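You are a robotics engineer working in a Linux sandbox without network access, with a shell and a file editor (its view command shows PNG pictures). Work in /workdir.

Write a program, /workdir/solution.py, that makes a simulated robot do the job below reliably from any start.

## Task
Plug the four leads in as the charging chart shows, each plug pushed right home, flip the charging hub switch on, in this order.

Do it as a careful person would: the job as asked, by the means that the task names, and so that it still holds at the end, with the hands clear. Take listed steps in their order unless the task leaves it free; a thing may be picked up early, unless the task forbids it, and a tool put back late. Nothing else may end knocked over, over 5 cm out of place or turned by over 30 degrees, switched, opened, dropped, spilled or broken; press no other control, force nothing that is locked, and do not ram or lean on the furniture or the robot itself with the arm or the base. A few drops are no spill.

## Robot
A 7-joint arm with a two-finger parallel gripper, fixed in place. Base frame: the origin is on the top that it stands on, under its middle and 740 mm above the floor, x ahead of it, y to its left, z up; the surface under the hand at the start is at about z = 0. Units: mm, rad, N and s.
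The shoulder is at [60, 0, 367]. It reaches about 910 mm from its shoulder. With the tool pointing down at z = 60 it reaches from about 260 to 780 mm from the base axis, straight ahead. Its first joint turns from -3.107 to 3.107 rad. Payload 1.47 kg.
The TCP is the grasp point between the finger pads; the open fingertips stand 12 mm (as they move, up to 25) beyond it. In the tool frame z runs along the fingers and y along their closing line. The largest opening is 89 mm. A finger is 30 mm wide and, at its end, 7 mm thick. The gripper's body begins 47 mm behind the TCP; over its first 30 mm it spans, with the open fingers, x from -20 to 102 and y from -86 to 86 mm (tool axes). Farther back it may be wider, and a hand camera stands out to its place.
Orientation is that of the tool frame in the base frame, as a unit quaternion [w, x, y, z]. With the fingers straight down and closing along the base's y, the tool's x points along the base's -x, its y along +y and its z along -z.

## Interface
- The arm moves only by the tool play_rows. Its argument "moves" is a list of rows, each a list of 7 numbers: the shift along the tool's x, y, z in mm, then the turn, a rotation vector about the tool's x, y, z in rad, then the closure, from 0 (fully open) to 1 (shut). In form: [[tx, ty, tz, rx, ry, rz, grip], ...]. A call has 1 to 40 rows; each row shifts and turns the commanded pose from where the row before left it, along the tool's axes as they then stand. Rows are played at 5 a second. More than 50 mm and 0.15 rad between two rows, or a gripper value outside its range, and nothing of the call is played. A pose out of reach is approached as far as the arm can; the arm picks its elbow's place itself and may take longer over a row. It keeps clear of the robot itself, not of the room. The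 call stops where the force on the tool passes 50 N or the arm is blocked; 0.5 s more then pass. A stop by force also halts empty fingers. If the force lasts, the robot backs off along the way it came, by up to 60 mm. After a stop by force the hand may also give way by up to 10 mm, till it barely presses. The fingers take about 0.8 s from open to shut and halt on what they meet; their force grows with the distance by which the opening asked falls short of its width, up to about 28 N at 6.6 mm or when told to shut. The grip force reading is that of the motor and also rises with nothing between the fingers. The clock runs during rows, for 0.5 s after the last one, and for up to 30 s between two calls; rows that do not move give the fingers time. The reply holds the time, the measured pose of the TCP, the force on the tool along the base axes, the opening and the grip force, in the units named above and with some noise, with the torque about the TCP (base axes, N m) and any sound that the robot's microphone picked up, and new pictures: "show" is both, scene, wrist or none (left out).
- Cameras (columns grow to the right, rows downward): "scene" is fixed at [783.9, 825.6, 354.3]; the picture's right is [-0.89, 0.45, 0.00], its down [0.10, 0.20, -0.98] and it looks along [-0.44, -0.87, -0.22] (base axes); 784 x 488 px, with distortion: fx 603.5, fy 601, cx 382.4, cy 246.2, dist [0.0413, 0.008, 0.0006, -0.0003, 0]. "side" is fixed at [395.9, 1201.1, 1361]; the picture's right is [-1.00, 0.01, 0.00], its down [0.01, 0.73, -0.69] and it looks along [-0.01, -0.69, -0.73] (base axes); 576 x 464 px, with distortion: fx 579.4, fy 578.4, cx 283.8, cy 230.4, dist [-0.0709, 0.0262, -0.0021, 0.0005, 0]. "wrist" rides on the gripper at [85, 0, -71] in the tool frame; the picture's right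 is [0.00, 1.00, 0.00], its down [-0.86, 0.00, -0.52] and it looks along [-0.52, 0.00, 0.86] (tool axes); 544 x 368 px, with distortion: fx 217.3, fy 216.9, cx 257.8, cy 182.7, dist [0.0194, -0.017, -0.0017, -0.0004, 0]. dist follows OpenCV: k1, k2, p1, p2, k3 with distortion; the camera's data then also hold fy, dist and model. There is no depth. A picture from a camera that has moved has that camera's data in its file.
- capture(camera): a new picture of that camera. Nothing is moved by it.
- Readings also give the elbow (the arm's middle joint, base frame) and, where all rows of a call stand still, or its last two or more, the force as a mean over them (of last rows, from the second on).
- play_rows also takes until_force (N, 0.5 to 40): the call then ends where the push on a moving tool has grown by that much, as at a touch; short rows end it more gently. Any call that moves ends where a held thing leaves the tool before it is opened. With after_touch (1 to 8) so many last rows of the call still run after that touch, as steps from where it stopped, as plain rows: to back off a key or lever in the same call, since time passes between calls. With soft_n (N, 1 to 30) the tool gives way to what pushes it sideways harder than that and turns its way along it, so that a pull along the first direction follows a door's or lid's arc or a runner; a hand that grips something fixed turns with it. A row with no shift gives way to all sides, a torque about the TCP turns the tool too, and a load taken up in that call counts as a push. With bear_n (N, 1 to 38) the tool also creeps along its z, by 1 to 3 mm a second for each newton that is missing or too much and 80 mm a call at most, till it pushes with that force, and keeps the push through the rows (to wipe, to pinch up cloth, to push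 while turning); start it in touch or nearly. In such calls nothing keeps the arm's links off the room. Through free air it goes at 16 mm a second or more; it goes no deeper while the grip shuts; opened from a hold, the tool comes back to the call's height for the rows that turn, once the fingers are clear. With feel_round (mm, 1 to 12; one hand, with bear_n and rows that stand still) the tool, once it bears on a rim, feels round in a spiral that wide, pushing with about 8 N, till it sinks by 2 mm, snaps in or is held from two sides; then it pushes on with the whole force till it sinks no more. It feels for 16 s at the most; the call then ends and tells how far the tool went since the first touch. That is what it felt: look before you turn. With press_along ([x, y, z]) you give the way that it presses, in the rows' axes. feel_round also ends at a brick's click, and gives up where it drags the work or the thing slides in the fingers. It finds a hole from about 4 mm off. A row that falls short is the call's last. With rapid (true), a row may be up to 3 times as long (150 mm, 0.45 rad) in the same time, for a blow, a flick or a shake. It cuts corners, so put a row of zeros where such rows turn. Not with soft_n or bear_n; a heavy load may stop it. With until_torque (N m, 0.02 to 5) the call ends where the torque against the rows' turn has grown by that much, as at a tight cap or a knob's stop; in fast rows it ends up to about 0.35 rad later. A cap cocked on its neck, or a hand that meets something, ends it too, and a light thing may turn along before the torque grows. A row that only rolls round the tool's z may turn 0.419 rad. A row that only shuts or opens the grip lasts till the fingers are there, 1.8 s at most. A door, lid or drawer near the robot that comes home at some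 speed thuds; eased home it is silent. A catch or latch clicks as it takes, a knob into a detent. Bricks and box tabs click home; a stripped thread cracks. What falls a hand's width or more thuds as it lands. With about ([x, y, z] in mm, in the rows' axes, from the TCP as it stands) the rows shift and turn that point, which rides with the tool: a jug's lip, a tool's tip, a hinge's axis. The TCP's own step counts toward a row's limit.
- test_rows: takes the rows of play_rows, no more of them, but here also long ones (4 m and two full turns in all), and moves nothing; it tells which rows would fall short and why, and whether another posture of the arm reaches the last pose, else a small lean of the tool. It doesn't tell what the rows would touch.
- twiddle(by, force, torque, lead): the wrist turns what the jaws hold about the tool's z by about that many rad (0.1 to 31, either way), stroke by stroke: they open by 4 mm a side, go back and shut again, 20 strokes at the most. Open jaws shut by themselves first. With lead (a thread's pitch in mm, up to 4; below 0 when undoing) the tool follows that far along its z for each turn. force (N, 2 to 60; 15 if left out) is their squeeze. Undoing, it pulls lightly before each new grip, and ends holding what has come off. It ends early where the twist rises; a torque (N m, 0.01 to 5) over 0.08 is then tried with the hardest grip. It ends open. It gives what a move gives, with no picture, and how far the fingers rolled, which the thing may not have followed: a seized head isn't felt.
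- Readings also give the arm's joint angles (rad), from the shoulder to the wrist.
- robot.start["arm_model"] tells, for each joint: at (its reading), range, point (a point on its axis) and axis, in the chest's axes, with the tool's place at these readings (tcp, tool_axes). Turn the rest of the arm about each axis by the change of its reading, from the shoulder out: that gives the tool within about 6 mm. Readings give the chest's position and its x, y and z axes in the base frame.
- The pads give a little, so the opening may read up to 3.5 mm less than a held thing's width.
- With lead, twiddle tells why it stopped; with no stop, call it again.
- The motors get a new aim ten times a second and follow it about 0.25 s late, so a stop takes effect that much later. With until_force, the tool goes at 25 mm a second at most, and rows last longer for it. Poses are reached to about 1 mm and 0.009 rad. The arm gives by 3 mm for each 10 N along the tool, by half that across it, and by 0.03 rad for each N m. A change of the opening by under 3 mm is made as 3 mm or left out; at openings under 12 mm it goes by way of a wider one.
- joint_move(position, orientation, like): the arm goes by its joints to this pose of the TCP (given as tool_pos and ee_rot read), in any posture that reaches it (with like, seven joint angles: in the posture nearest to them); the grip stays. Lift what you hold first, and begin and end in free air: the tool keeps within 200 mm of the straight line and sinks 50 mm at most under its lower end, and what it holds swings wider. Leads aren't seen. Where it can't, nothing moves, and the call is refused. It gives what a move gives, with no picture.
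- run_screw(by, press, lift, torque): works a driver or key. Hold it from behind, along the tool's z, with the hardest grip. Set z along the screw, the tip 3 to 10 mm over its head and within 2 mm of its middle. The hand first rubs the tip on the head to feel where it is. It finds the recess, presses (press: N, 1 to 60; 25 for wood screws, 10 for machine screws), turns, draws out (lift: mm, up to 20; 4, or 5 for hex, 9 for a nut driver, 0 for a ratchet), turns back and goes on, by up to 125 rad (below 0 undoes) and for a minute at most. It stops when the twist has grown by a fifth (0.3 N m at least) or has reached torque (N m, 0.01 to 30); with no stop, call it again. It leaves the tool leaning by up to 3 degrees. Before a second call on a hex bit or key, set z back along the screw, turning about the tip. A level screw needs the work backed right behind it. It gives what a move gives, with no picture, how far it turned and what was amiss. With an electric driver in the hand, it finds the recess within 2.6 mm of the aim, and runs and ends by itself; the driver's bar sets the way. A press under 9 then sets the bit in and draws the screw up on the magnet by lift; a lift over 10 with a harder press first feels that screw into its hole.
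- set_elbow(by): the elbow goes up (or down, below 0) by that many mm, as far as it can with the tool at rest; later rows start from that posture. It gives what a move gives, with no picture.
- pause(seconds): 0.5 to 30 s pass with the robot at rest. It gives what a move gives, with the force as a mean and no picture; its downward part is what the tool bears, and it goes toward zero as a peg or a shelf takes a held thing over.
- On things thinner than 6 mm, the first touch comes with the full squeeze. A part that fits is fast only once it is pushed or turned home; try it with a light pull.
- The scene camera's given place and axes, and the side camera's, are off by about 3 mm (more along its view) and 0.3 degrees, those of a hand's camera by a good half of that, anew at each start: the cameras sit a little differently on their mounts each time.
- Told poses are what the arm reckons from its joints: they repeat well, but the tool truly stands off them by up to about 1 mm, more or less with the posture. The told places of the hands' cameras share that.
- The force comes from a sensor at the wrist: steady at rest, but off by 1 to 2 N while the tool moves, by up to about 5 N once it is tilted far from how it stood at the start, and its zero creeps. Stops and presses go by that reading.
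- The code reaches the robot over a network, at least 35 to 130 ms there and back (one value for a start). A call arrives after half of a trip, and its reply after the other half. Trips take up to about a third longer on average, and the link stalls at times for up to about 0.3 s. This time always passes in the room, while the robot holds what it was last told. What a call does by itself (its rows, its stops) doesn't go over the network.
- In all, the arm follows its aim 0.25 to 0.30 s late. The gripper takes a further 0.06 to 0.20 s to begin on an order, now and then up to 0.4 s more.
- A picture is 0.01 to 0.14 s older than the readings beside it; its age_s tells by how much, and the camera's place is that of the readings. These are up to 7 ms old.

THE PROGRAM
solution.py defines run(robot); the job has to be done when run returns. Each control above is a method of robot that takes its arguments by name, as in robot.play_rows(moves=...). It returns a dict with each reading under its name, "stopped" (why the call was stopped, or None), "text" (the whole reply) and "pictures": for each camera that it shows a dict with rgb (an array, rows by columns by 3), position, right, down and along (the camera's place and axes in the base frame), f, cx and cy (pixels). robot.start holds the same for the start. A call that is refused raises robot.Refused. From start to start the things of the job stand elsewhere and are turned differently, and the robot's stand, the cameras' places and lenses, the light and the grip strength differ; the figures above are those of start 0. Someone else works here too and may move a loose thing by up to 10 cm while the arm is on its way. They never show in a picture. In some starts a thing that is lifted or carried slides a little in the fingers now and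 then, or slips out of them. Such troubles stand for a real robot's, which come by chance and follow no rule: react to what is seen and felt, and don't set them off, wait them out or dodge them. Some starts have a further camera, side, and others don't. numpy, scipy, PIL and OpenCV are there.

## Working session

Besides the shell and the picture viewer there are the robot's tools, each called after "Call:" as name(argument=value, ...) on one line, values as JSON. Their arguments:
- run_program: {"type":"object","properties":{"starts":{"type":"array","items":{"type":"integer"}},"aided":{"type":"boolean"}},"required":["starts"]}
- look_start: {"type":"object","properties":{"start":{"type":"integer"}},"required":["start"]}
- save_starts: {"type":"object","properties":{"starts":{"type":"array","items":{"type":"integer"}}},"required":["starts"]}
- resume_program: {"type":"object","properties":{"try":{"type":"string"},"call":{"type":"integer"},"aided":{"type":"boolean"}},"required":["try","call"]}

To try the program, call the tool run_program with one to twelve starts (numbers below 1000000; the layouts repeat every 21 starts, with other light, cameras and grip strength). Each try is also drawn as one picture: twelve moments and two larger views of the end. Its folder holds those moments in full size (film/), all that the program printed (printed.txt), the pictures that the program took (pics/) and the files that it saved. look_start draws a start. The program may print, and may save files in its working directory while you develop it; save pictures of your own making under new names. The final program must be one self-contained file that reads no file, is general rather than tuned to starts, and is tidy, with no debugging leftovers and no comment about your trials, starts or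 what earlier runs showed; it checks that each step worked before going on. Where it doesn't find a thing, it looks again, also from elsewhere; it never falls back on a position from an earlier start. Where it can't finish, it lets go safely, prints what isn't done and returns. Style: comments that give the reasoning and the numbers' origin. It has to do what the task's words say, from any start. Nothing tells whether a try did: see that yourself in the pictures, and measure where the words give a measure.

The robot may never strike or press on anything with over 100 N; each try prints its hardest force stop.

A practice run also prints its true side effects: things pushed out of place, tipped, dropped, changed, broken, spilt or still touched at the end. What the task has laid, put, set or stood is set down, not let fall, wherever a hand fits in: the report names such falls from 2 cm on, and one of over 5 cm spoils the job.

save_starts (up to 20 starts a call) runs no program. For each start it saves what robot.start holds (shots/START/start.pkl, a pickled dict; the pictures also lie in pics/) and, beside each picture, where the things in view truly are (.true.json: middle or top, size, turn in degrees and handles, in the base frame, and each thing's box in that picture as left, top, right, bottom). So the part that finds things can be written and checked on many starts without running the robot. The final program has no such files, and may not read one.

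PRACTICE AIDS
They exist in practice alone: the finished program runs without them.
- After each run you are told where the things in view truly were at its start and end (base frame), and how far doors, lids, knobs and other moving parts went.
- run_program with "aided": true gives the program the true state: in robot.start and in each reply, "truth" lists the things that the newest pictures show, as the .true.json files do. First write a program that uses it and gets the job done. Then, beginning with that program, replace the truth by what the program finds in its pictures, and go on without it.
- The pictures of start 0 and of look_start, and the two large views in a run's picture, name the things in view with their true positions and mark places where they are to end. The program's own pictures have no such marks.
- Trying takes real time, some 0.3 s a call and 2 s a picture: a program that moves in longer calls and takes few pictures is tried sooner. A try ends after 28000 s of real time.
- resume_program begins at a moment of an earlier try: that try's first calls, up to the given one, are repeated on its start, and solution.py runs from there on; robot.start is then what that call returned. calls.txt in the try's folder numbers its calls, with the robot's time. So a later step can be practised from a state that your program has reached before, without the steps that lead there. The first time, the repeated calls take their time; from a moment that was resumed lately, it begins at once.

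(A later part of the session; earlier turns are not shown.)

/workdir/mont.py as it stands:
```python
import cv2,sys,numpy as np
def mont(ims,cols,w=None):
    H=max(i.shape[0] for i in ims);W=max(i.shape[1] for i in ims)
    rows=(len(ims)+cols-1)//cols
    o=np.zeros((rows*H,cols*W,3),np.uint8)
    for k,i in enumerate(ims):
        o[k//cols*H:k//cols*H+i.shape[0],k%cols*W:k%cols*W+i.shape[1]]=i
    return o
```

Call:
run_program(starts=[324,325,326,327,328,329,330,331,332,333,334,335])

```text
start 324: the program ran to its end; ended at 602 s after 470 calls; force stops 0; side effects: none; picture: runs/060_start324/film.png
truly, at the start (base frame, mm): teal lead middle [665.0, 323.0, 2.0]; teal wide plug middle [546.0, 270.0, 5.0], turned 124.0 degrees; teal round plug middle [570.0, 234.0, 6.0], turned 124.0 degrees; orange lead middle [214.0, 74.0, 2.0]; orange wide plug middle [284.0, 184.0, 5.0], turned -42.0 degrees; orange narrow plug middle [316.0, 153.0, 5.0], turned -42.0 degrees; purple lead middle [496.0, 326.0, 2.0]; purple wide plug middle [437.0, 210.0, 5.0], turned 163.0 degrees; purple round plug middle [479.0, 197.0, 6.0], turned 163.0 degrees; red lead middle [293.0, -51.0, 2.0]; red wide plug middle [326.0, 73.0, 5.0], turned -20.0 degrees; red narrow plug middle [367.0, 57.0, 5.0], turned -20.0 degrees; charging hub switch middle [522.0, 30.0, 56.0], turned to -0.0 degrees (shut 0.0, open 20.0)
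truly, at the end (base frame, mm): teal lead middle [579.0, 308.0, 14.0]; teal wide plug middle [535.0, 130.0, 30.0], turned -135.0 degrees; teal round plug middle [757.0, 352.0, 30.0], turned -134.0 degrees; orange lead middle [543.0, 292.0, 14.0]; orange wide plug middle [563.0, 158.0, 30.0], turned -135.0 degrees; orange narrow plug middle [679.0, 276.0, 30.0], turned -135.0 degrees; purple lead middle [343.0, 90.0, 14.0]; purple wide plug middle [478.0, 73.0, 30.0], turned -133.0 degrees; purple round plug middle [362.0, -43.0, 30.0], turned -135.0 degrees; red lead middle [378.0, 17.0, 12.0]; red wide plug middle [507.0, 102.0, 30.0], turned -135.0 degrees; red narrow plug middle [283.0, -120.0, 28.0], turned -135.0 degrees; charging hub switch middle [522.0, 30.0, 56.0], turned to 20.0 degrees (shut 0.0, open 20.0); charging chart middle [737.0, -7.0, 133.0], turned -140.0 degrees
truly, parts that move: charging hub switch turns from 0 (shut) to 20 (open) degrees: -0 at the start, -0 to 20 on the way, 20 at the end

start 325: the program ran to its end; ended at 691 s after 500 calls; force stops 0; side effects: none; picture: runs/060_start325/film.png
truly, at the start (base frame, mm): teal lead middle [733.0, 271.0, 2.0]; teal wide plug middle [624.0, 217.0, 5.0], turned 110.0 degrees; teal round plug middle [639.0, 176.0, 6.0], turned 110.0 degrees; orange lead middle [230.0, 139.0, 2.0]; orange wide plug middle [342.0, 206.0, 5.0], turned -69.0 degrees; orange narrow plug middle [356.0, 164.0, 5.0], turned -69.0 degrees; purple lead middle [477.0, 393.0, 2.0]; purple wide plug middle [413.0, 279.0, 5.0], turned 161.0 degrees; purple round plug middle [454.0, 264.0, 6.0], turned 161.0 degrees; red lead middle [390.0, 101.0, 2.0]; red wide plug middle [498.0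, 174.0, 5.0], turned -65.0 degrees; red narrow plug middle [515.0, 134.0, 5.0], turned -65.0 degrees; charging hub switch middle [557.0, -6.0, 56.0], turned to -0.0 degrees (shut 0.0, open 20.0)
truly, at the end (base frame, mm): teal lead middle [617.0, 274.0, 15.0]; teal wide plug middle [570.0, 95.0, 30.0], turned -135.0 degrees; teal round plug middle [793.0, 317.0, 31.0], turned -135.0 degrees; orange lead middle [581.0, 258.0, 14.0]; orange wide plug middle [598.0, 123.0, 30.0], turned -136.0 degrees; orange narrow plug middle [714.0, 240.0, 30.0], turned -135.0 degrees; purple lead middle [379.0, 57.0, 14.0]; purple wide plug middle [514.0, 38.0, 30.0], turned -135.0 degrees; purple round plug middle [397.0, -79.0, 30.0], turned -135.0 degrees; red lead middle [363.0, 22.0, 14.0]; red wide plug middle [542.0, 66.0, 30.0], turned -135.0 degrees; red narrow plug middle [319.0, -155.0, 30.0], turned -136.0 degrees; charging hub switch middle [557.0, -5.0, 56.0], turned to 20.0 degrees (shut 0.0, open 20.0); charging chart middle [739.0, -93.0, 133.0], turned -133.0 degrees
truly, parts that move: charging hub switch turns from 0 (shut) to 20 (open) degrees: -0 at the start, -0 to 20 on the way, 20 at the end

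start 326: the program ran to its end; ended at 654 s after 456 calls; force stops 0; side effects: none; picture: runs/060_start326/film.png
truly, at the start (base frame, mm): teal lead middle [601.0, 337.0, 2.0]; teal wide plug middle [495.0, 262.0, 5.0], turned 135.0 degrees; teal round plug middle [526.0, 230.0, 6.0], turned 135.0 degrees; orange lead middle [439.0, 52.0, 21.0]; orange wide plug middle [458.0, 174.0, 5.0], turned -12.0 degrees; orange narrow plug middle [500.0, 163.0, 5.0], turned -12.0 degrees; purple lead middle [495.0, 306.0, 2.0]; purple wide plug middle [383.0, 249.0, 5.0], turned 117.0 degrees; purple round plug middle [403.0, 210.0, 6.0], turned 117.0 degrees; red lead middle [289.0, 61.0, 2.0]; red wide plug middle [403.0, 123.0, 5.0], turned -71.0 degrees; red narrow plug middle [416.0, 81.0, 5.0], turned -71.0 degrees; charging hub switch middle [487.0, -6.0, 56.0], turned to -0.0 degrees (shut 0.0, open 20.0)
truly, at the end (base frame, mm): teal lead middle [544.0, 273.0, 14.0]; teal wide plug middle [500.0, 95.0, 30.0], turned -135.0 degrees; teal round plug middle [722.0, 317.0, 30.0], turned -134.0 degrees; orange lead middle [601.0, 243.0, 17.0]; orange wide plug middle [528.0, 123.0, 30.0], turned -135.0 degrees; orange narrow plug middle [642.0, 241.0, 30.0], turned -133.0 degrees; purple lead middle [311.0, 61.0, 15.0]; purple wide plug middle [443.0, 38.0, 30.0], turned -135.0 degrees; purple round plug middle [326.0, -79.0, 31.0], turned -136.0 degrees; red lead middle [291.0, 24.0, 13.0]; red wide plug middle [470.0, 66.0, 30.0], turned -132.0 degrees; red narrow plug middle [248.0, -154.0, 30.0], turned -139.0 degrees; charging hub switch middle [486.0, -5.0, 56.0], turned to 20.0 degrees (shut 0.0, open 20.0); charging chart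 middle [628.0, -129.0, 133.0], turned -136.0 degrees
truly, parts that move: charging hub switch turns from 0 (shut) to 20 (open) degrees: -0 at the start, -0 to 20 on the way, 20 at the end

start 327: the program ran to its end; ended at 856 s after 640 calls; force stops 0; side effects: none; picture: runs/060_start327/film.png
truly, at the start (base frame, mm): teal lead middle [585.0, 421.0, 2.0]; teal wide plug middle [505.0, 318.0, 5.0], turned 152.0 degrees; teal round plug middle [543.0, 297.0, 6.0], turned 152.0 degrees; orange lead middle [277.0, 222.0, 2.0]; orange wide plug middle [348.0, 331.0, 5.0], turned -43.0 degrees; orange narrow plug middle [380.0, 300.0, 5.0], turned -43.0 degrees; purple lead middle [512.0, 516.0, 2.0]; purple wide plug middle [426.0, 418.0, 5.0], turned 148.0 degrees; purple round plug middle [463.0, 395.0, 6.0], turned 148.0 degrees; red lead middle [299.0, 115.0, 2.0]; red wide plug middle [385.0, 213.0, 5.0], turned -51.0 degrees; red narrow plug middle [412.0, 179.0, 5.0], turned -51.0 degrees; charging hub switch middle [522.0, 100.0, 56.0], turned to -0.0 degrees (shut 0.0, open 20.0)
truly, at the end (base frame, mm): teal lead middle [580.0, 380.0, 13.0]; teal wide plug middle [535.0, 201.0, 30.0], turned -135.0 degrees; teal round plug middle [758.0, 423.0, 30.0], turned -134.0 degrees; orange lead middle [547.0, 364.0, 15.0]; orange wide plug middle [562.0, 230.0, 30.0], turned -137.0 degrees; orange narrow plug middle [679.0, 346.0, 30.0], turned -135.0 degrees; purple lead middle [333.0, 167.0, 26.0]; purple wide plug middle [478.0, 144.0, 30.0], turned -133.0 degrees; purple round plug middle [362.0, 27.0, 30.0], turned 45.0 degrees; red lead middle [326.0, 125.0, 13.0]; red wide plug middle [506.0, 172.0, 30.0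], turned -133.0 degrees; red narrow plug middle [282.0, -49.0, 32.0], turned 45.0 degrees; charging hub switch middle [522.0, 101.0, 56.0], turned to 20.0 degrees (shut 0.0, open 20.0); charging chart middle [679.0, 17.0, 133.0], turned -136.0 degrees
truly, parts that move: charging hub switch turns from 0 (shut) to 20 (open) degrees: -0 at the start, -0 to 20 on the way, 20 at the end

start 328: the program ran to its end; ended at 720 s after 513 calls; force stops 0; side effects: none; picture: runs/060_start328/film.png
truly, at the start (base frame, mm): teal lead middle [621.0, 177.0, 3.0]; teal wide plug middle [537.0, 79.0, 5.0], turned 150.0 degrees; teal round plug middle [574.0, 55.0, 6.0], turned 150.0 degrees; orange lead middle [322.0, -24.0, 2.0]; orange wide plug middle [351.0, 103.0, 5.0], turned -22.0 degrees; orange narrow plug middle [391.0, 86.0, 5.0], turned -22.0 degrees; purple lead middle [569.0, 239.0, 3.0]; purple wide plug middle [439.0, 226.0, 5.0], turned 104.0 degrees; purple round plug middle [452.0, 181.0, 6.0], turned 103.0 degrees; red lead middle [402.0, -141.0, 21.0]; red wide plug middle [419.0, -22.0, 5.0], turned -21.0 degrees; red narrow plug middle [460.0, -39.0, 5.0], turned -21.0 degrees; charging hub switch middle [557.0, -76.0, 56.0], turned to -0.0 degrees (shut 0.0, open 20.0); charging chart middle [781.0, -114.0, 133.0], turned -135.0 degrees
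truly, at the end (base frame, mm): teal lead middle [605.0, 177.0, 17.0]; teal wide plug middle [570.0, 25.0, 30.0], turned -135.0 degrees; teal round plug middle [792.0, 246.0, 30.0], turned -133.0 degrees; orange lead middle [563.0, 153.0, 15.0]; orange wide plug middle [597.0, 52.0, 30.0], turned -131.0 degrees; orange narrow plug middle [714.0, 170.0, 30.0], turned -134.0 degrees; purple lead middle [448.0, 9.0, 24.0]; purple wide plug middle [514.0, -33.0, 30.0], turned -135.0 degrees; purple round plug middle [397.0, -150.0, 30.0], turned 45.0 degrees; red lead middle [362.0, -50.0, 18.0]; red wide plug middle [542.0, -4.0, 30.0], turned -135.0 degrees; red narrow plug middle [318.0, -226.0, 30.0], turned -135.0 degrees; charging hub switch middle [557.0, -76.0, 56.0], turned to 20.0 degrees (shut 0.0, open 20.0); charging chart middle [781.0, -114.0, 133.0], turned -135.0 degrees
truly, parts that move: charging hub switch turns from 0 (shut) to 20 (open) degrees: -0 at the start, -0 to 20 on the way, 20 at the end

start 329: the program ran to its end; ended at 742 s after 541 calls; force stops 0; side effects: none; picture: runs/060_start329/film.png
truly, at the start (base frame, mm): teal lead middle [639.0, 141.0, 3.0]; teal wide plug middle [518.0, 104.0, 5.0], turned 111.0 degrees; teal round plug middle [534.0, 63.0, 6.0], turned 111.0 degrees; orange lead middle [214.0, -67.0, 2.0]; orange wide plug middle [278.0, 47.0, 5.0], turned -39.0 degrees; orange narrow plug middle [311.0, 18.0, 5.0], turned -39.0 degrees; purple lead middle [540.0, 150.0, 2.0]; purple wide plug middle [411.0, 127.0, 5.0], turned 110.0 degrees; purple round plug middle [426.0, 86.0, 6.0], turned 110.0 degrees; red lead middle [389.0, -134.0, 2.0]; red wide plug middle [434.0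, -20.0, 5.0], turned -18.0 degrees; red narrow plug middle [476.0, -35.0, 5.0], turned -18.0 degrees; charging hub switch middle [522.0, -112.0, 56.0], turned to -0.0 degrees (shut 0.0, open 20.0)
truly, at the end (base frame, mm): teal lead middle [579.0, 172.0, 14.0]; teal wide plug middle [535.0, -10.0, 30.0], turned -138.0 degrees; teal round plug middle [758.0, 211.0, 30.0], turned -134.0 degrees; orange lead middle [543.0, 152.0, 15.0]; orange wide plug middle [563.0, 17.0, 30.0], turned -135.0 degrees; orange narrow plug middle [678.0, 135.0, 31.0], turned -134.0 degrees; purple lead middle [342.0, -62.0, 15.0]; purple wide plug middle [478.0, -68.0, 30.0], turned -134.0 degrees; purple round plug middle [362.0, -185.0, 30.0], turned -135.0 degrees; red lead middle [354.0, -109.0, 19.0]; red wide plug middle [506.0, -40.0, 30.0], turned -134.0 degrees; red narrow plug middle [283.0, -261.0, 31.0], turned -136.0 degrees; charging hub switch middle [522.0, -111.0, 56.0], turned to 20.0 degrees (shut 0.0, open 20.0); charging chart middle [683.0, -196.0, 133.0], turned -137.0 degrees
truly, parts that move: charging hub switch turns from 0 (shut) to 20 (open) degrees: -0 at the start, -0 to 20 on the way, 20 at the end

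start 330: the program ran to its end; ended at 745 s after 539 calls; force stops 0; side effects: none; picture: runs/060_start330/film.png
truly, at the start (base frame, mm): teal lead middle [672.0, 291.0, 2.0]; teal wide plug middle [560.0, 225.0, 5.0], turned 131.0 degrees; teal round plug middle [589.0, 191.0, 6.0], turned 131.0 degrees; orange lead middle [374.0, 87.0, 2.0]; orange wide plug middle [455.0, 183.0, 5.0], turned -42.0 degrees; orange narrow plug middle [487.0, 153.0, 5.0], turned -42.0 degrees; purple lead middle [597.0, 338.0, 2.0]; purple wide plug middle [478.0, 286.0, 5.0], turned 124.0 degrees; purple round plug middle [502.0, 249.0, 6.0], turned 124.0 degrees; red lead middle [321.0, -11.0, 2.0]; red wide plug middle [422.0, 71.0, 5.0], turned -61.0 degrees; red narrow plug middle [443.0, 32.0, 5.0], turned -61.0 degrees; charging hub switch middle [522.0, -41.0, 56.0], turned to -0.0 degrees (shut 0.0, open 20.0)
truly, at the end (base frame, mm): teal lead middle [579.0, 239.0, 13.0]; teal wide plug middle [535.0, 60.0, 30.0], turned -136.0 degrees; teal round plug middle [758.0, 282.0, 30.0], turned -134.0 degrees; orange lead middle [540.0, 208.0, 15.0]; orange wide plug middle [563.0, 88.0, 30.0], turned -135.0 degrees; orange narrow plug middle [678.0, 205.0, 30.0], turned -133.0 degrees; purple lead middle [336.0, -39.0, 16.0]; purple wide plug middle [478.0, 3.0, 30.0], turned -134.0 degrees; purple round plug middle [362.0, -114.0, 30.0], turned -135.0 degrees; red lead middle [328.0, -14.0, 12.0]; red wide plug middle [507.0, 31.0, 30.0], turned -135.0 degrees; red narrow plug middle [283.0, -191.0, 30.0], turned -135.0 degrees; charging hub switch middle [522.0, -41.0, 56.0], turned to 20.0 degrees (shut 0.0, open 20.0); charging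 chart middle [694.0, -130.0, 133.0], turned -134.0 degrees
truly, parts that move: charging hub switch turns from 0 (shut) to 20 (open) degrees: -0 at the start, -0 to 20 on the way, 20 at the end

start 331: the program ran to its end; ended at 588 s after 434 calls; force stops 0; side effects: none; picture: runs/060_start331/film.png
truly, at the start (base frame, mm): teal lead middle [720.0, 281.0, 2.0]; teal wide plug middle [612.0, 208.0, 5.0], turned 134.0 degrees; teal round plug middle [642.0, 176.0, 6.0], turned 134.0 degrees; orange lead middle [220.0, -63.0, 2.0]; orange wide plug middle [260.0, 61.0, 5.0], turned -28.0 degrees; orange narrow plug middle [299.0, 40.0, 5.0], turned -28.0 degrees; purple lead middle [509.0, 346.0, 2.0]; purple wide plug middle [409.0, 263.0, 5.0], turned 140.0 degrees; purple round plug middle [442.0, 234.0, 6.0], turned 140.0 degrees; red lead middle [378.0, -22.0, 2.0]; red wide plug middle [407.0, 105.0, 5.0], turned -22.0 degrees; red narrow plug middle [447.0, 87.0, 5.0], turned -22.0 degrees; charging hub switch middle [522.0, -41.0, 56.0], turned to -0.0 degrees (shut 0.0, open 20.0); charging chart middle [657.0, -174.0, 133.0], turned -136.0 degrees
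truly, at the end (base frame, mm): teal lead middle [609.0, 224.0, 16.0]; teal wide plug middle [535.0, 59.0, 30.0], turned -136.0 degrees; teal round plug middle [757.0, 282.0, 31.0], turned -135.0 degrees; orange lead middle [544.0, 222.0, 16.0]; orange wide plug middle [563.0, 88.0, 30.0], turned -135.0 degrees; orange narrow plug middle [679.0, 205.0, 30.0], turned -135.0 degrees; purple lead middle [344.0, 21.0, 14.0]; purple wide plug middle [478.0, 3.0, 30.0], turned -135.0 degrees; purple round plug middle [362.0, -114.0, 30.0], turned -135.0 degrees; red lead middle [323.0, -25.0, 12.0]; red wide plug middle [507.0, 31.0, 30.0], turned -134.0 degrees; red narrow plug middle [283.0, -190.0, 30.0], turned -137.0 degrees; charging hub switch middle [522.0, -41.0, 56.0], turned to 20.0 degrees (shut 0.0, open 20.0); charging chart middle [657.0, -174.0, 133.0], turned -136.0 degrees
truly, parts that move: charging hub switch turns from 0 (shut) to 20 (open) degrees: -0 at the start, -0 to 20 on the way, 20 at the end

start 332: the program ran to its end; ended at 874 s after 644 calls; force stops 0; side effects: none; picture: runs/060_start332/film.png
truly, at the start (base frame, mm): teal lead middle [574.0, 291.0, 4.0]; teal wide plug middle [491.0, 183.0, 5.0], turned 149.0 degrees; teal round plug middle [542.0, 171.0, 6.0], turned 150.0 degrees; orange lead middle [218.0, -11.0, 2.0]; orange wide plug middle [276.0, 105.0, 5.0], turned -36.0 degrees; orange narrow plug middle [311.0, 79.0, 5.0], turned -36.0 degrees; purple lead middle [559.0, 285.0, 3.0]; purple wide plug middle [436.0, 250.0, 5.0], turned 123.0 degrees; purple round plug middle [452.0, 205.0, 6.0], turned 115.0 degrees; red lead middle [251.0, -120.0, 2.0]; red wide plug middle [344.0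, -28.0, 5.0], turned -55.0 degrees; red narrow plug middle [368.0, -65.0, 5.0], turned -55.0 degrees; charging hub switch middle [522.0, -41.0, 56.0], turned to -0.0 degrees (shut 0.0, open 20.0); charging chart middle [728.0, -95.0, 133.0], turned -133.0 degrees
truly, at the end (base frame, mm): teal lead middle [577.0, 239.0, 13.0]; teal wide plug middle [535.0, 60.0, 30.0], turned -136.0 degrees; teal round plug middle [757.0, 281.0, 30.0], turned -132.0 degrees; orange lead middle [635.0, 210.0, 14.0]; orange wide plug middle [563.0, 88.0, 29.0], turned -136.0 degrees; orange narrow plug middle [679.0, 205.0, 30.0], turned -134.0 degrees; purple lead middle [347.0, 23.0, 14.0]; purple wide plug middle [478.0, 2.0, 30.0], turned -134.0 degrees; purple round plug middle [361.0, -114.0, 30.0], turned -134.0 degrees; red lead middle [333.0, -22.0, 13.0]; red wide plug middle [506.0, 31.0, 30.0], turned -133.0 degrees; red narrow plug middle [283.0, -191.0, 30.0], turned -135.0 degrees; charging hub switch middle [522.0, -41.0, 56.0], turned to 20.0 degrees (shut 0.0, open 20.0); charging chart middle [728.0, -95.0, 133.0], turned -133.0 degrees
truly, parts that move: charging hub switch turns from 0 (shut) to 20 (open) degrees: -0 at the start, -0 to 20 on the way, 20 at the end

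start 333: the program ran to its end; ended at 593 s after 462 calls; force stops 0; side effects: none; picture: runs/060_start333/film.png
truly, at the start (base frame, mm): teal lead middle [594.0, 157.0, 2.0]; teal wide plug middle [473.0, 108.0, 5.0], turned 121.0 degrees; teal round plug middle [496.0, 70.0, 6.0], turned 121.0 degrees; orange lead middle [278.0, -7.0, 3.0]; orange wide plug middle [302.0, 119.0, 5.0], turned -20.0 degrees; orange narrow plug middle [344.0, 106.0, 5.0], turned -23.0 degrees; purple lead middle [501.0, 299.0, 2.0]; purple wide plug middle [388.0, 234.0, 5.0], turned 130.0 degrees; purple round plug middle [416.0, 200.0, 6.0], turned 130.0 degrees; red lead middle [319.0, -35.0, 3.0]; red wide plug middle [405.0, 68.0, 5.0], turned -41.0 degrees; red narrow plug middle [424.0, 30.0, 5.0], turned -47.0 degrees; charging hub switch middle [522.0, -41.0, 56.0], turned to -0.0 degrees (shut 0.0, open 20.0); brush head box middle [320.0, -546.0, 55.0], turned -147.0 degrees
truly, at the end (base frame, mm): teal lead middle [579.0, 239.0, 14.0]; teal wide plug middle [535.0, 59.0, 30.0], turned -135.0 degrees; teal round plug middle [757.0, 282.0, 30.0], turned -134.0 degrees; orange lead middle [544.0, 223.0, 14.0]; orange wide plug middle [563.0, 89.0, 30.0], turned -136.0 degrees; orange narrow plug middle [679.0, 205.0, 29.0], turned -134.0 degrees; purple lead middle [343.0, 22.0, 15.0]; purple wide plug middle [477.0, 2.0, 30.0], turned -132.0 degrees; purple round plug middle [362.0, -114.0, 30.0], turned -135.0 degrees; red lead middle [331.0, -11.0, 13.0]; red wide plug middle [507.0, 31.0, 30.0], turned -135.0 degrees; red narrow plug middle [283.0, -191.0, 30.0], turned -135.0 degrees; charging hub switch middle [522.0, -41.0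, 56.0], turned to 20.0 degrees (shut 0.0, open 20.0); charging chart middle [705.0, -119.0, 133.0], turned -132.0 degrees
truly, parts that move: charging hub switch turns from 0 (shut) to 20 (open) degrees: -0 at the start, -0 to 20 on the way, 20 at the end

start 334: the program ran to its end; ended at 592 s after 435 calls; force stops 0; side effects: none; picture: runs/060_start334/film.png
truly, at the start (base frame, mm): teal lead middle [672.0, 309.0, 2.0]; teal wide plug middle [560.0, 241.0, 5.0], turned 131.0 degrees; teal round plug middle [589.0, 208.0, 6.0], turned 131.0 degrees; orange lead middle [394.0, 52.0, 2.0]; orange wide plug middle [420.0, 180.0, 5.0], turned -21.0 degrees; orange narrow plug middle [460.0, 163.0, 5.0], turned -21.0 degrees; purple lead middle [366.0, 384.0, 2.0]; purple wide plug middle [310.0, 266.0, 5.0], turned 164.0 degrees; purple round plug middle [352.0, 254.0, 6.0], turned 164.0 degrees; red lead middle [273.0, -70.0, 2.0]; red wide plug middle [287.0, 60.0, 5.0], turned -16.0 degrees; red narrow plug middle [329.0, 47.0, 5.0], turned -16.0 degrees; charging hub switch middle [487.0, -6.0, 56.0], turned to -0.0 degrees (shut 0.0, open 20.0)
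truly, at the end (base frame, mm): teal lead middle [543.0, 272.0, 14.0]; teal wide plug middle [500.0, 95.0, 30.0], turned -135.0 degrees; teal round plug middle [722.0, 317.0, 30.0], turned -135.0 degrees; orange lead middle [509.0, 257.0, 17.0]; orange wide plug middle [528.0, 123.0, 30.0], turned -135.0 degrees; orange narrow plug middle [643.0, 240.0, 31.0], turned -135.0 degrees; purple lead middle [308.0, 59.0, 15.0]; purple wide plug middle [443.0, 38.0, 30.0], turned -135.0 degrees; purple round plug middle [326.0, -78.0, 30.0], turned -135.0 degrees; red lead middle [295.0, 30.0, 14.0]; red wide plug middle [471.0, 66.0, 30.0], turned -135.0 degrees; red narrow plug middle [248.0, -154.0, 30.0], turned -140.0 degrees; charging hub switch middle [486.0, -5.0, 56.0], turned to 20.0 degrees (shut 0.0, open 20.0); charging chart middle [663.0, -104.0, 133.0], turned -136.0 degrees
truly, parts that move: charging hub switch turns from 0 (shut) to 20 (open) degrees: -0 at the start, -0 to 20 on the way, 20 at the end

start 335: the program ran to its end; ended at 2055 s after 1569 calls; force stops 0; side effects: none; picture: runs/060_start335/film.png
truly, at the start (base frame, mm): teal lead middle [550.0, 387.0, 2.0]; teal wide plug middle [506.0, 265.0, 5.0], turned 170.0 degrees; teal round plug middle [549.0, 257.0, 6.0], turned 170.0 degrees; orange lead middle [191.0, 167.0, 3.0]; orange wide plug middle [261.0, 276.0, 5.0], turned -42.0 degrees; orange narrow plug middle [292.0, 246.0, 5.0], turned -46.0 degrees; purple lead middle [420.0, 406.0, 2.0]; purple wide plug middle [322.0, 321.0, 5.0], turned 141.0 degrees; purple round plug middle [356.0, 293.0, 6.0], turned 141.0 degrees; red lead middle [255.0, 136.0, 3.0]; red wide plug middle [380.0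, 178.0, 5.0], turned -75.0 degrees; red narrow plug middle [382.0, 134.0, 5.0], turned -82.0 degrees; charging hub switch middle [487.0, 65.0, 56.0], turned to -0.0 degrees (shut 0.0, open 20.0)
truly, at the end (base frame, mm): teal lead middle [544.0, 344.0, 12.0]; teal wide plug middle [500.0, 166.0, 30.0], turned -135.0 degrees; teal round plug middle [722.0, 388.0, 30.0], turned -133.0 degrees; orange lead middle [514.0, 243.0, 34.0]; orange wide plug middle [528.0, 194.0, 30.0], turned -137.0 degrees; orange narrow plug middle [643.0, 311.0, 30.0], turned 48.0 degrees; purple lead middle [332.0, 137.0, 22.0]; purple wide plug middle [443.0, 109.0, 29.0], turned -135.0 degrees; purple round plug middle [327.0, -8.0, 30.0], turned -135.0 degrees; red lead middle [360.0, 76.0, 32.0]; red wide plug middle [472.0, 139.0, 29.0], turned -139.0 degrees; red narrow plug middle [248.0, -83.0, 31.0], turned -140.0 degrees; charging hub switch middle [486.0, 65.0, 56.0], turned to 20.0 degrees (shut 0.0, open 20.0); charging chart middle [660.0, -23.0, 133.0], turned -135.0 degrees
truly, parts that move: charging hub switch turns from 0 (shut) to 20 (open) degrees: -0 at the start, -0 to 20 on the way, 20 at the end
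```

```bash
cd /workdir; for d in runs/060_start*; do echo -n "$d: "; cat $d/printed.txt | tr '\n' ' '; echo; done; ls runs/060_start335 | head -20
cat > vfy.py <<'E'
import numpy as np,sys
N=np.array([-.7071,.7071]);U=np.array([.7071,.7071])
D={324:((522,30),[(535,130),(757,352),(563,158),(679,276),(478,73),(362,-43),(507,102),(283,-120)]),
325:((557,-5.5),[(570,95),(793,317),(598,123),(714,240),(514,38),(397,-79),(542,66),(319,-155)]),
326:((486.5,-5.5),[(500,95),(722,317),(528,123),(642,241),(443,38),(326,-79),(470,66),(248,-154)]),
327:((522,100.5),[(535,201),(758,423),(562,230),(679,346),(478,144),(362,27),(506,172),(282,-49)]),
328:((557,-76),[(570,25),(792,246),(597,52),(714,170),(514,-33),(397,-150),(542,-4),(318,-226)]),
329:((522,-111.5),[(535,-10),(758,211),(563,17),(678,135),(478,-68),(362,-185),(506,-40),(283,-261)]),
330:((522,-41),[(535,60),(758,282),(563,88),(678,205),(478,3),(362,-114),(507,31),(283,-191)]),
331:((522,-41),[(535,59),(757,282),(563,88),(679,205),(478,3),(362,-114),(507,31),(283,-190)]),
332:((522,-41),[(535,60),(757,281),(563,88),(679,205),(478,2),(361,-114),(506,31),(283,-191)]),
333:((522,-41),[(535,59),(757,282),(563,89),(679,205),(477,2),(362,-114),(507,31),(283,-191)]),
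334:((486.5,-5.5),[(500,95),(722,317),(528,123),(643,240),(443,38),(326,-78),(471,66),(248,-154)]),
335:((486.5,65),[(500,166),(722,388),(528,194),(643,311),(443,109),(327,-8),(472,139),(248,-83)])}
for s,(o,P) in D.items():
    P=np.array(P,float)-o
    print(s,'out',np.round(P@N,1),'along',np.round(P@U))
E
python3 vfy.py
```

```text
runs/060_start324: 
runs/060_start325: 
runs/060_start326: 
runs/060_start327: 
runs/060_start328: 
runs/060_start329: 
runs/060_start330: 
runs/060_start331: 
runs/060_start332: 
runs/060_start333: 
runs/060_start334: 
runs/060_start335: 
calls.txt
film
film.png
pics
printed.txt
solution.py
324 out [61.5 61.5 61.5 62.9 61.5 61.5 61.5 62.9] along [  80.  394.  119.  285.   -1. -165.   40. -275.]
325 out [61.9 61.2 61.9 62.6 61.2 61.2 61.2 62.6] along [  80.  395.  120.  285.    0. -165.   40. -274.]
326 out [61.5 61.5 61.5 64.3 61.5 61.5 62.2 63.6] along [  81.  395.  120.  284.    0. -165.   39. -274.]
327 out [61.9 61.2 63.3 62.6 61.9 61.2 61.9 64. ] along [  80.  395.  120.  285.   -0. -165.   39. -275.]
328 out [62.2 61.5 62.2 62.9 60.8 60.8 61.5 62.9] along [  81.  394.  119.  285.   -0. -165.   40. -275.]
329 out [62.6 61.2 61.9 64.  61.9 61.2 61.9 63.3] along [  81.  395.  120.  285.   -0. -165.   39. -275.]
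330 out [62.2 61.5 62.2 63.6 62.2 61.5 61.5 62.9] along [  81.  395.  120.  284.   -0. -165.   40. -275.]
331 out [61.5 62.2 62.2 62.9 62.2 61.5 61.5 63.6] along [  80.  395.  120.  285.   -0. -165.   40. -274.]
332 out [62.2 61.5 62.2 62.9 61.5 62.2 62.2 62.9] along [  81.  394.  120.  285.   -1. -165.   40. -275.]
333 out [61.5 62.2 62.9 62.9 62.2 61.5 61.5 62.9] along [  80.  395.  121.  285.   -1. -165.   40. -275.]
334 out [61.5 61.5 61.5 62.9 61.5 62.2 61.5 63.6] along [  81.  395.  120.  284.    0. -165.   40. -274.]
335 out [61.9 61.9 61.9 63.3 61.9 61.2 62.6 64. ] along [  81.  395.  121.  285.    0. -164.   42. -273.]
```

View /workdir/runs/060_start335/film.png

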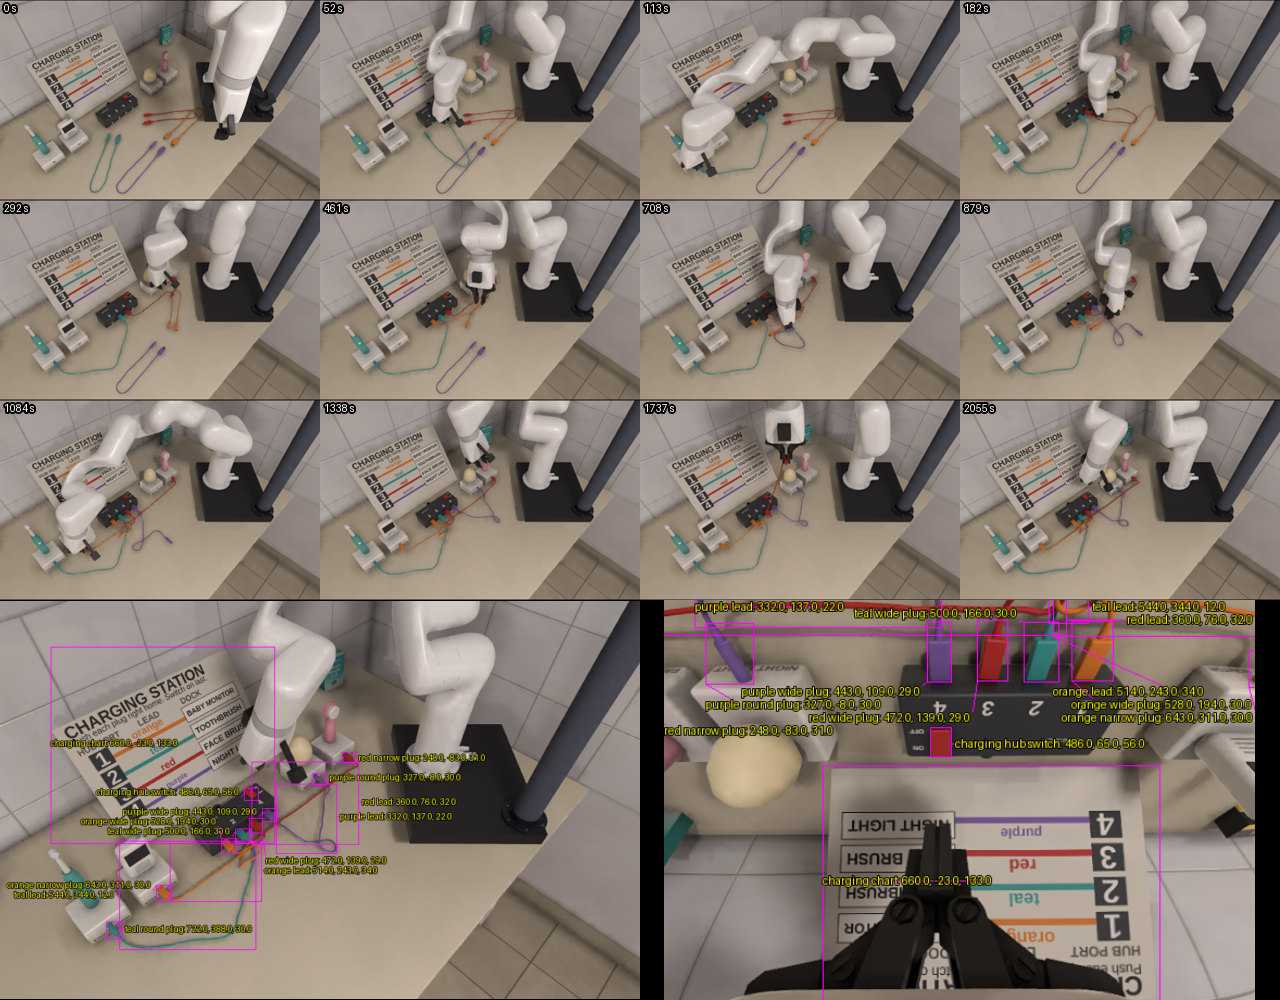

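```bash
cd /workdir; cat pn.py; ls runs/060_start335/pics | head -100 | tr '\n' ' '; ls runs/060_start335/pics | wc -l; head -30 runs/060_start335/calls.txt | cut -c1-200
```

```text
# usage: pn.py RUNDIR n1,n2,... cols scale : pictures by file number (a:b = all in that range)
import sys,glob,cv2,json,numpy as np
from mont import mont
fs={int(f.split('/')[-1].split('_')[0]):f for f in glob.glob(f'runs/{sys.argv[1]}/pics/*_wrist.png')}
sel=[]
for p in sys.argv[2].split(','):
    if ':' in p: a,b=map(int,p.split(':')); sel+=[n for n in sorted(fs) if a<=n<=b]
    else: sel.append(int(p))
k=float(sys.argv[4]); ims=[]
for i in sel:
    im=cv2.resize(cv2.imread(fs[i]),None,fx=k,fy=k,interpolation=cv2.INTER_AREA if k<1 else cv2.INTER_CUBIC)
    cv2.putText(im,str(i),(3,14),0,.5,(0,255,255),1); ims.append(im)
cv2.imwrite('v/a.png',mont(ims,int(sys.argv[3]))); print(sel)
000_scene.json 000_scene.png 000_side.json 000_side.png 000_wrist.json 000_wrist.png 001_wrist.json 001_wrist.png 003_wrist.json 003_wrist.png 007_wrist.json 007_wrist.png 010_wrist.json 010_wrist.png 018_wrist.json 018_wrist.png 023_wrist.json 023_wrist.png 025_wrist.json 025_wrist.png 028_wrist.json 028_wrist.png 032_wrist.json 032_wrist.png 034_wrist.json 034_wrist.png 046_wrist.json 046_wrist.png 050_wrist.json 050_wrist.png 069_wrist.json 069_wrist.png 071_wrist.json 071_wrist.png 075_wrist.json 075_wrist.png 078_wrist.json 078_wrist.png 082_wrist.json 082_wrist.png 095_wrist.json 095_wrist.png 1000_wrist.json 1000_wrist.png 1014_wrist.json 1014_wrist.png 1033_wrist.json 1033_wrist.png 1036_wrist.json 1036_wrist.png 103_wrist.json 103_wrist.png 1051_wrist.json 1051_wrist.png 1064_wrist.json 1064_wrist.png 1067_wrist.json 1067_wrist.png 1081_wrist.json 1081_wrist.png 1085_wrist.json 1085_wrist.png 1087_wrist.json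 1087_wrist.png 1089_wrist.json 1089_wrist.png 1094_wrist.json 1094_wrist.png 1096_wrist.json 1096_wrist.png 1106_wrist.json 1106_wrist.png 1109_wrist.json 1109_wrist.png 1113_wrist.json 1113_wrist.png 1132_wrist.json 1132_wrist.png 1134_wrist.json 1134_wrist.png 1138_wrist.json 1138_wrist.png 1141_wrist.json 1141_wrist.png 1143_wrist.json 1143_wrist.png 1194_wrist.json 1194_wrist.png 1198_wrist.json 1198_wrist.png 1201_wrist.json 1201_wrist.png 1205_wrist.json 1205_wrist.png 1207_wrist.json 1207_wrist.png 1266_wrist.json 1266_wrist.png 1268_wrist.json 1268_wrist.png 470
1 0.1 s capture
2 3.0 s joint_move
3 3.0 s capture
4 6.0 s joint_move
5 7.2 s joint_move
6 7.2 s capture
7 9.1 s joint_move
8 10.7 s joint_move
9 10.7 s capture
10 13.2 s joint_move
11 14.6 s joint_move
12 16.7 s joint_move
13 16.8 s test_rows
14 18.8 s play_rows
15 18.9 s capture
16 22.1 s play_rows
17 23.7 s joint_move
18 25.3 s joint_move
19 25.4 s capture
20 28.8 s joint_move
21 28.9 s capture
22 29.2 s test_rows
23 30.2 s play_rows
24 30.3 s capture
25 30.4 s test_rows
26 31.8 s play_rows
27 31.9 s capture
28 34.0 s joint_move
29 34.1 s capture
30 34.2 s test_rows
```

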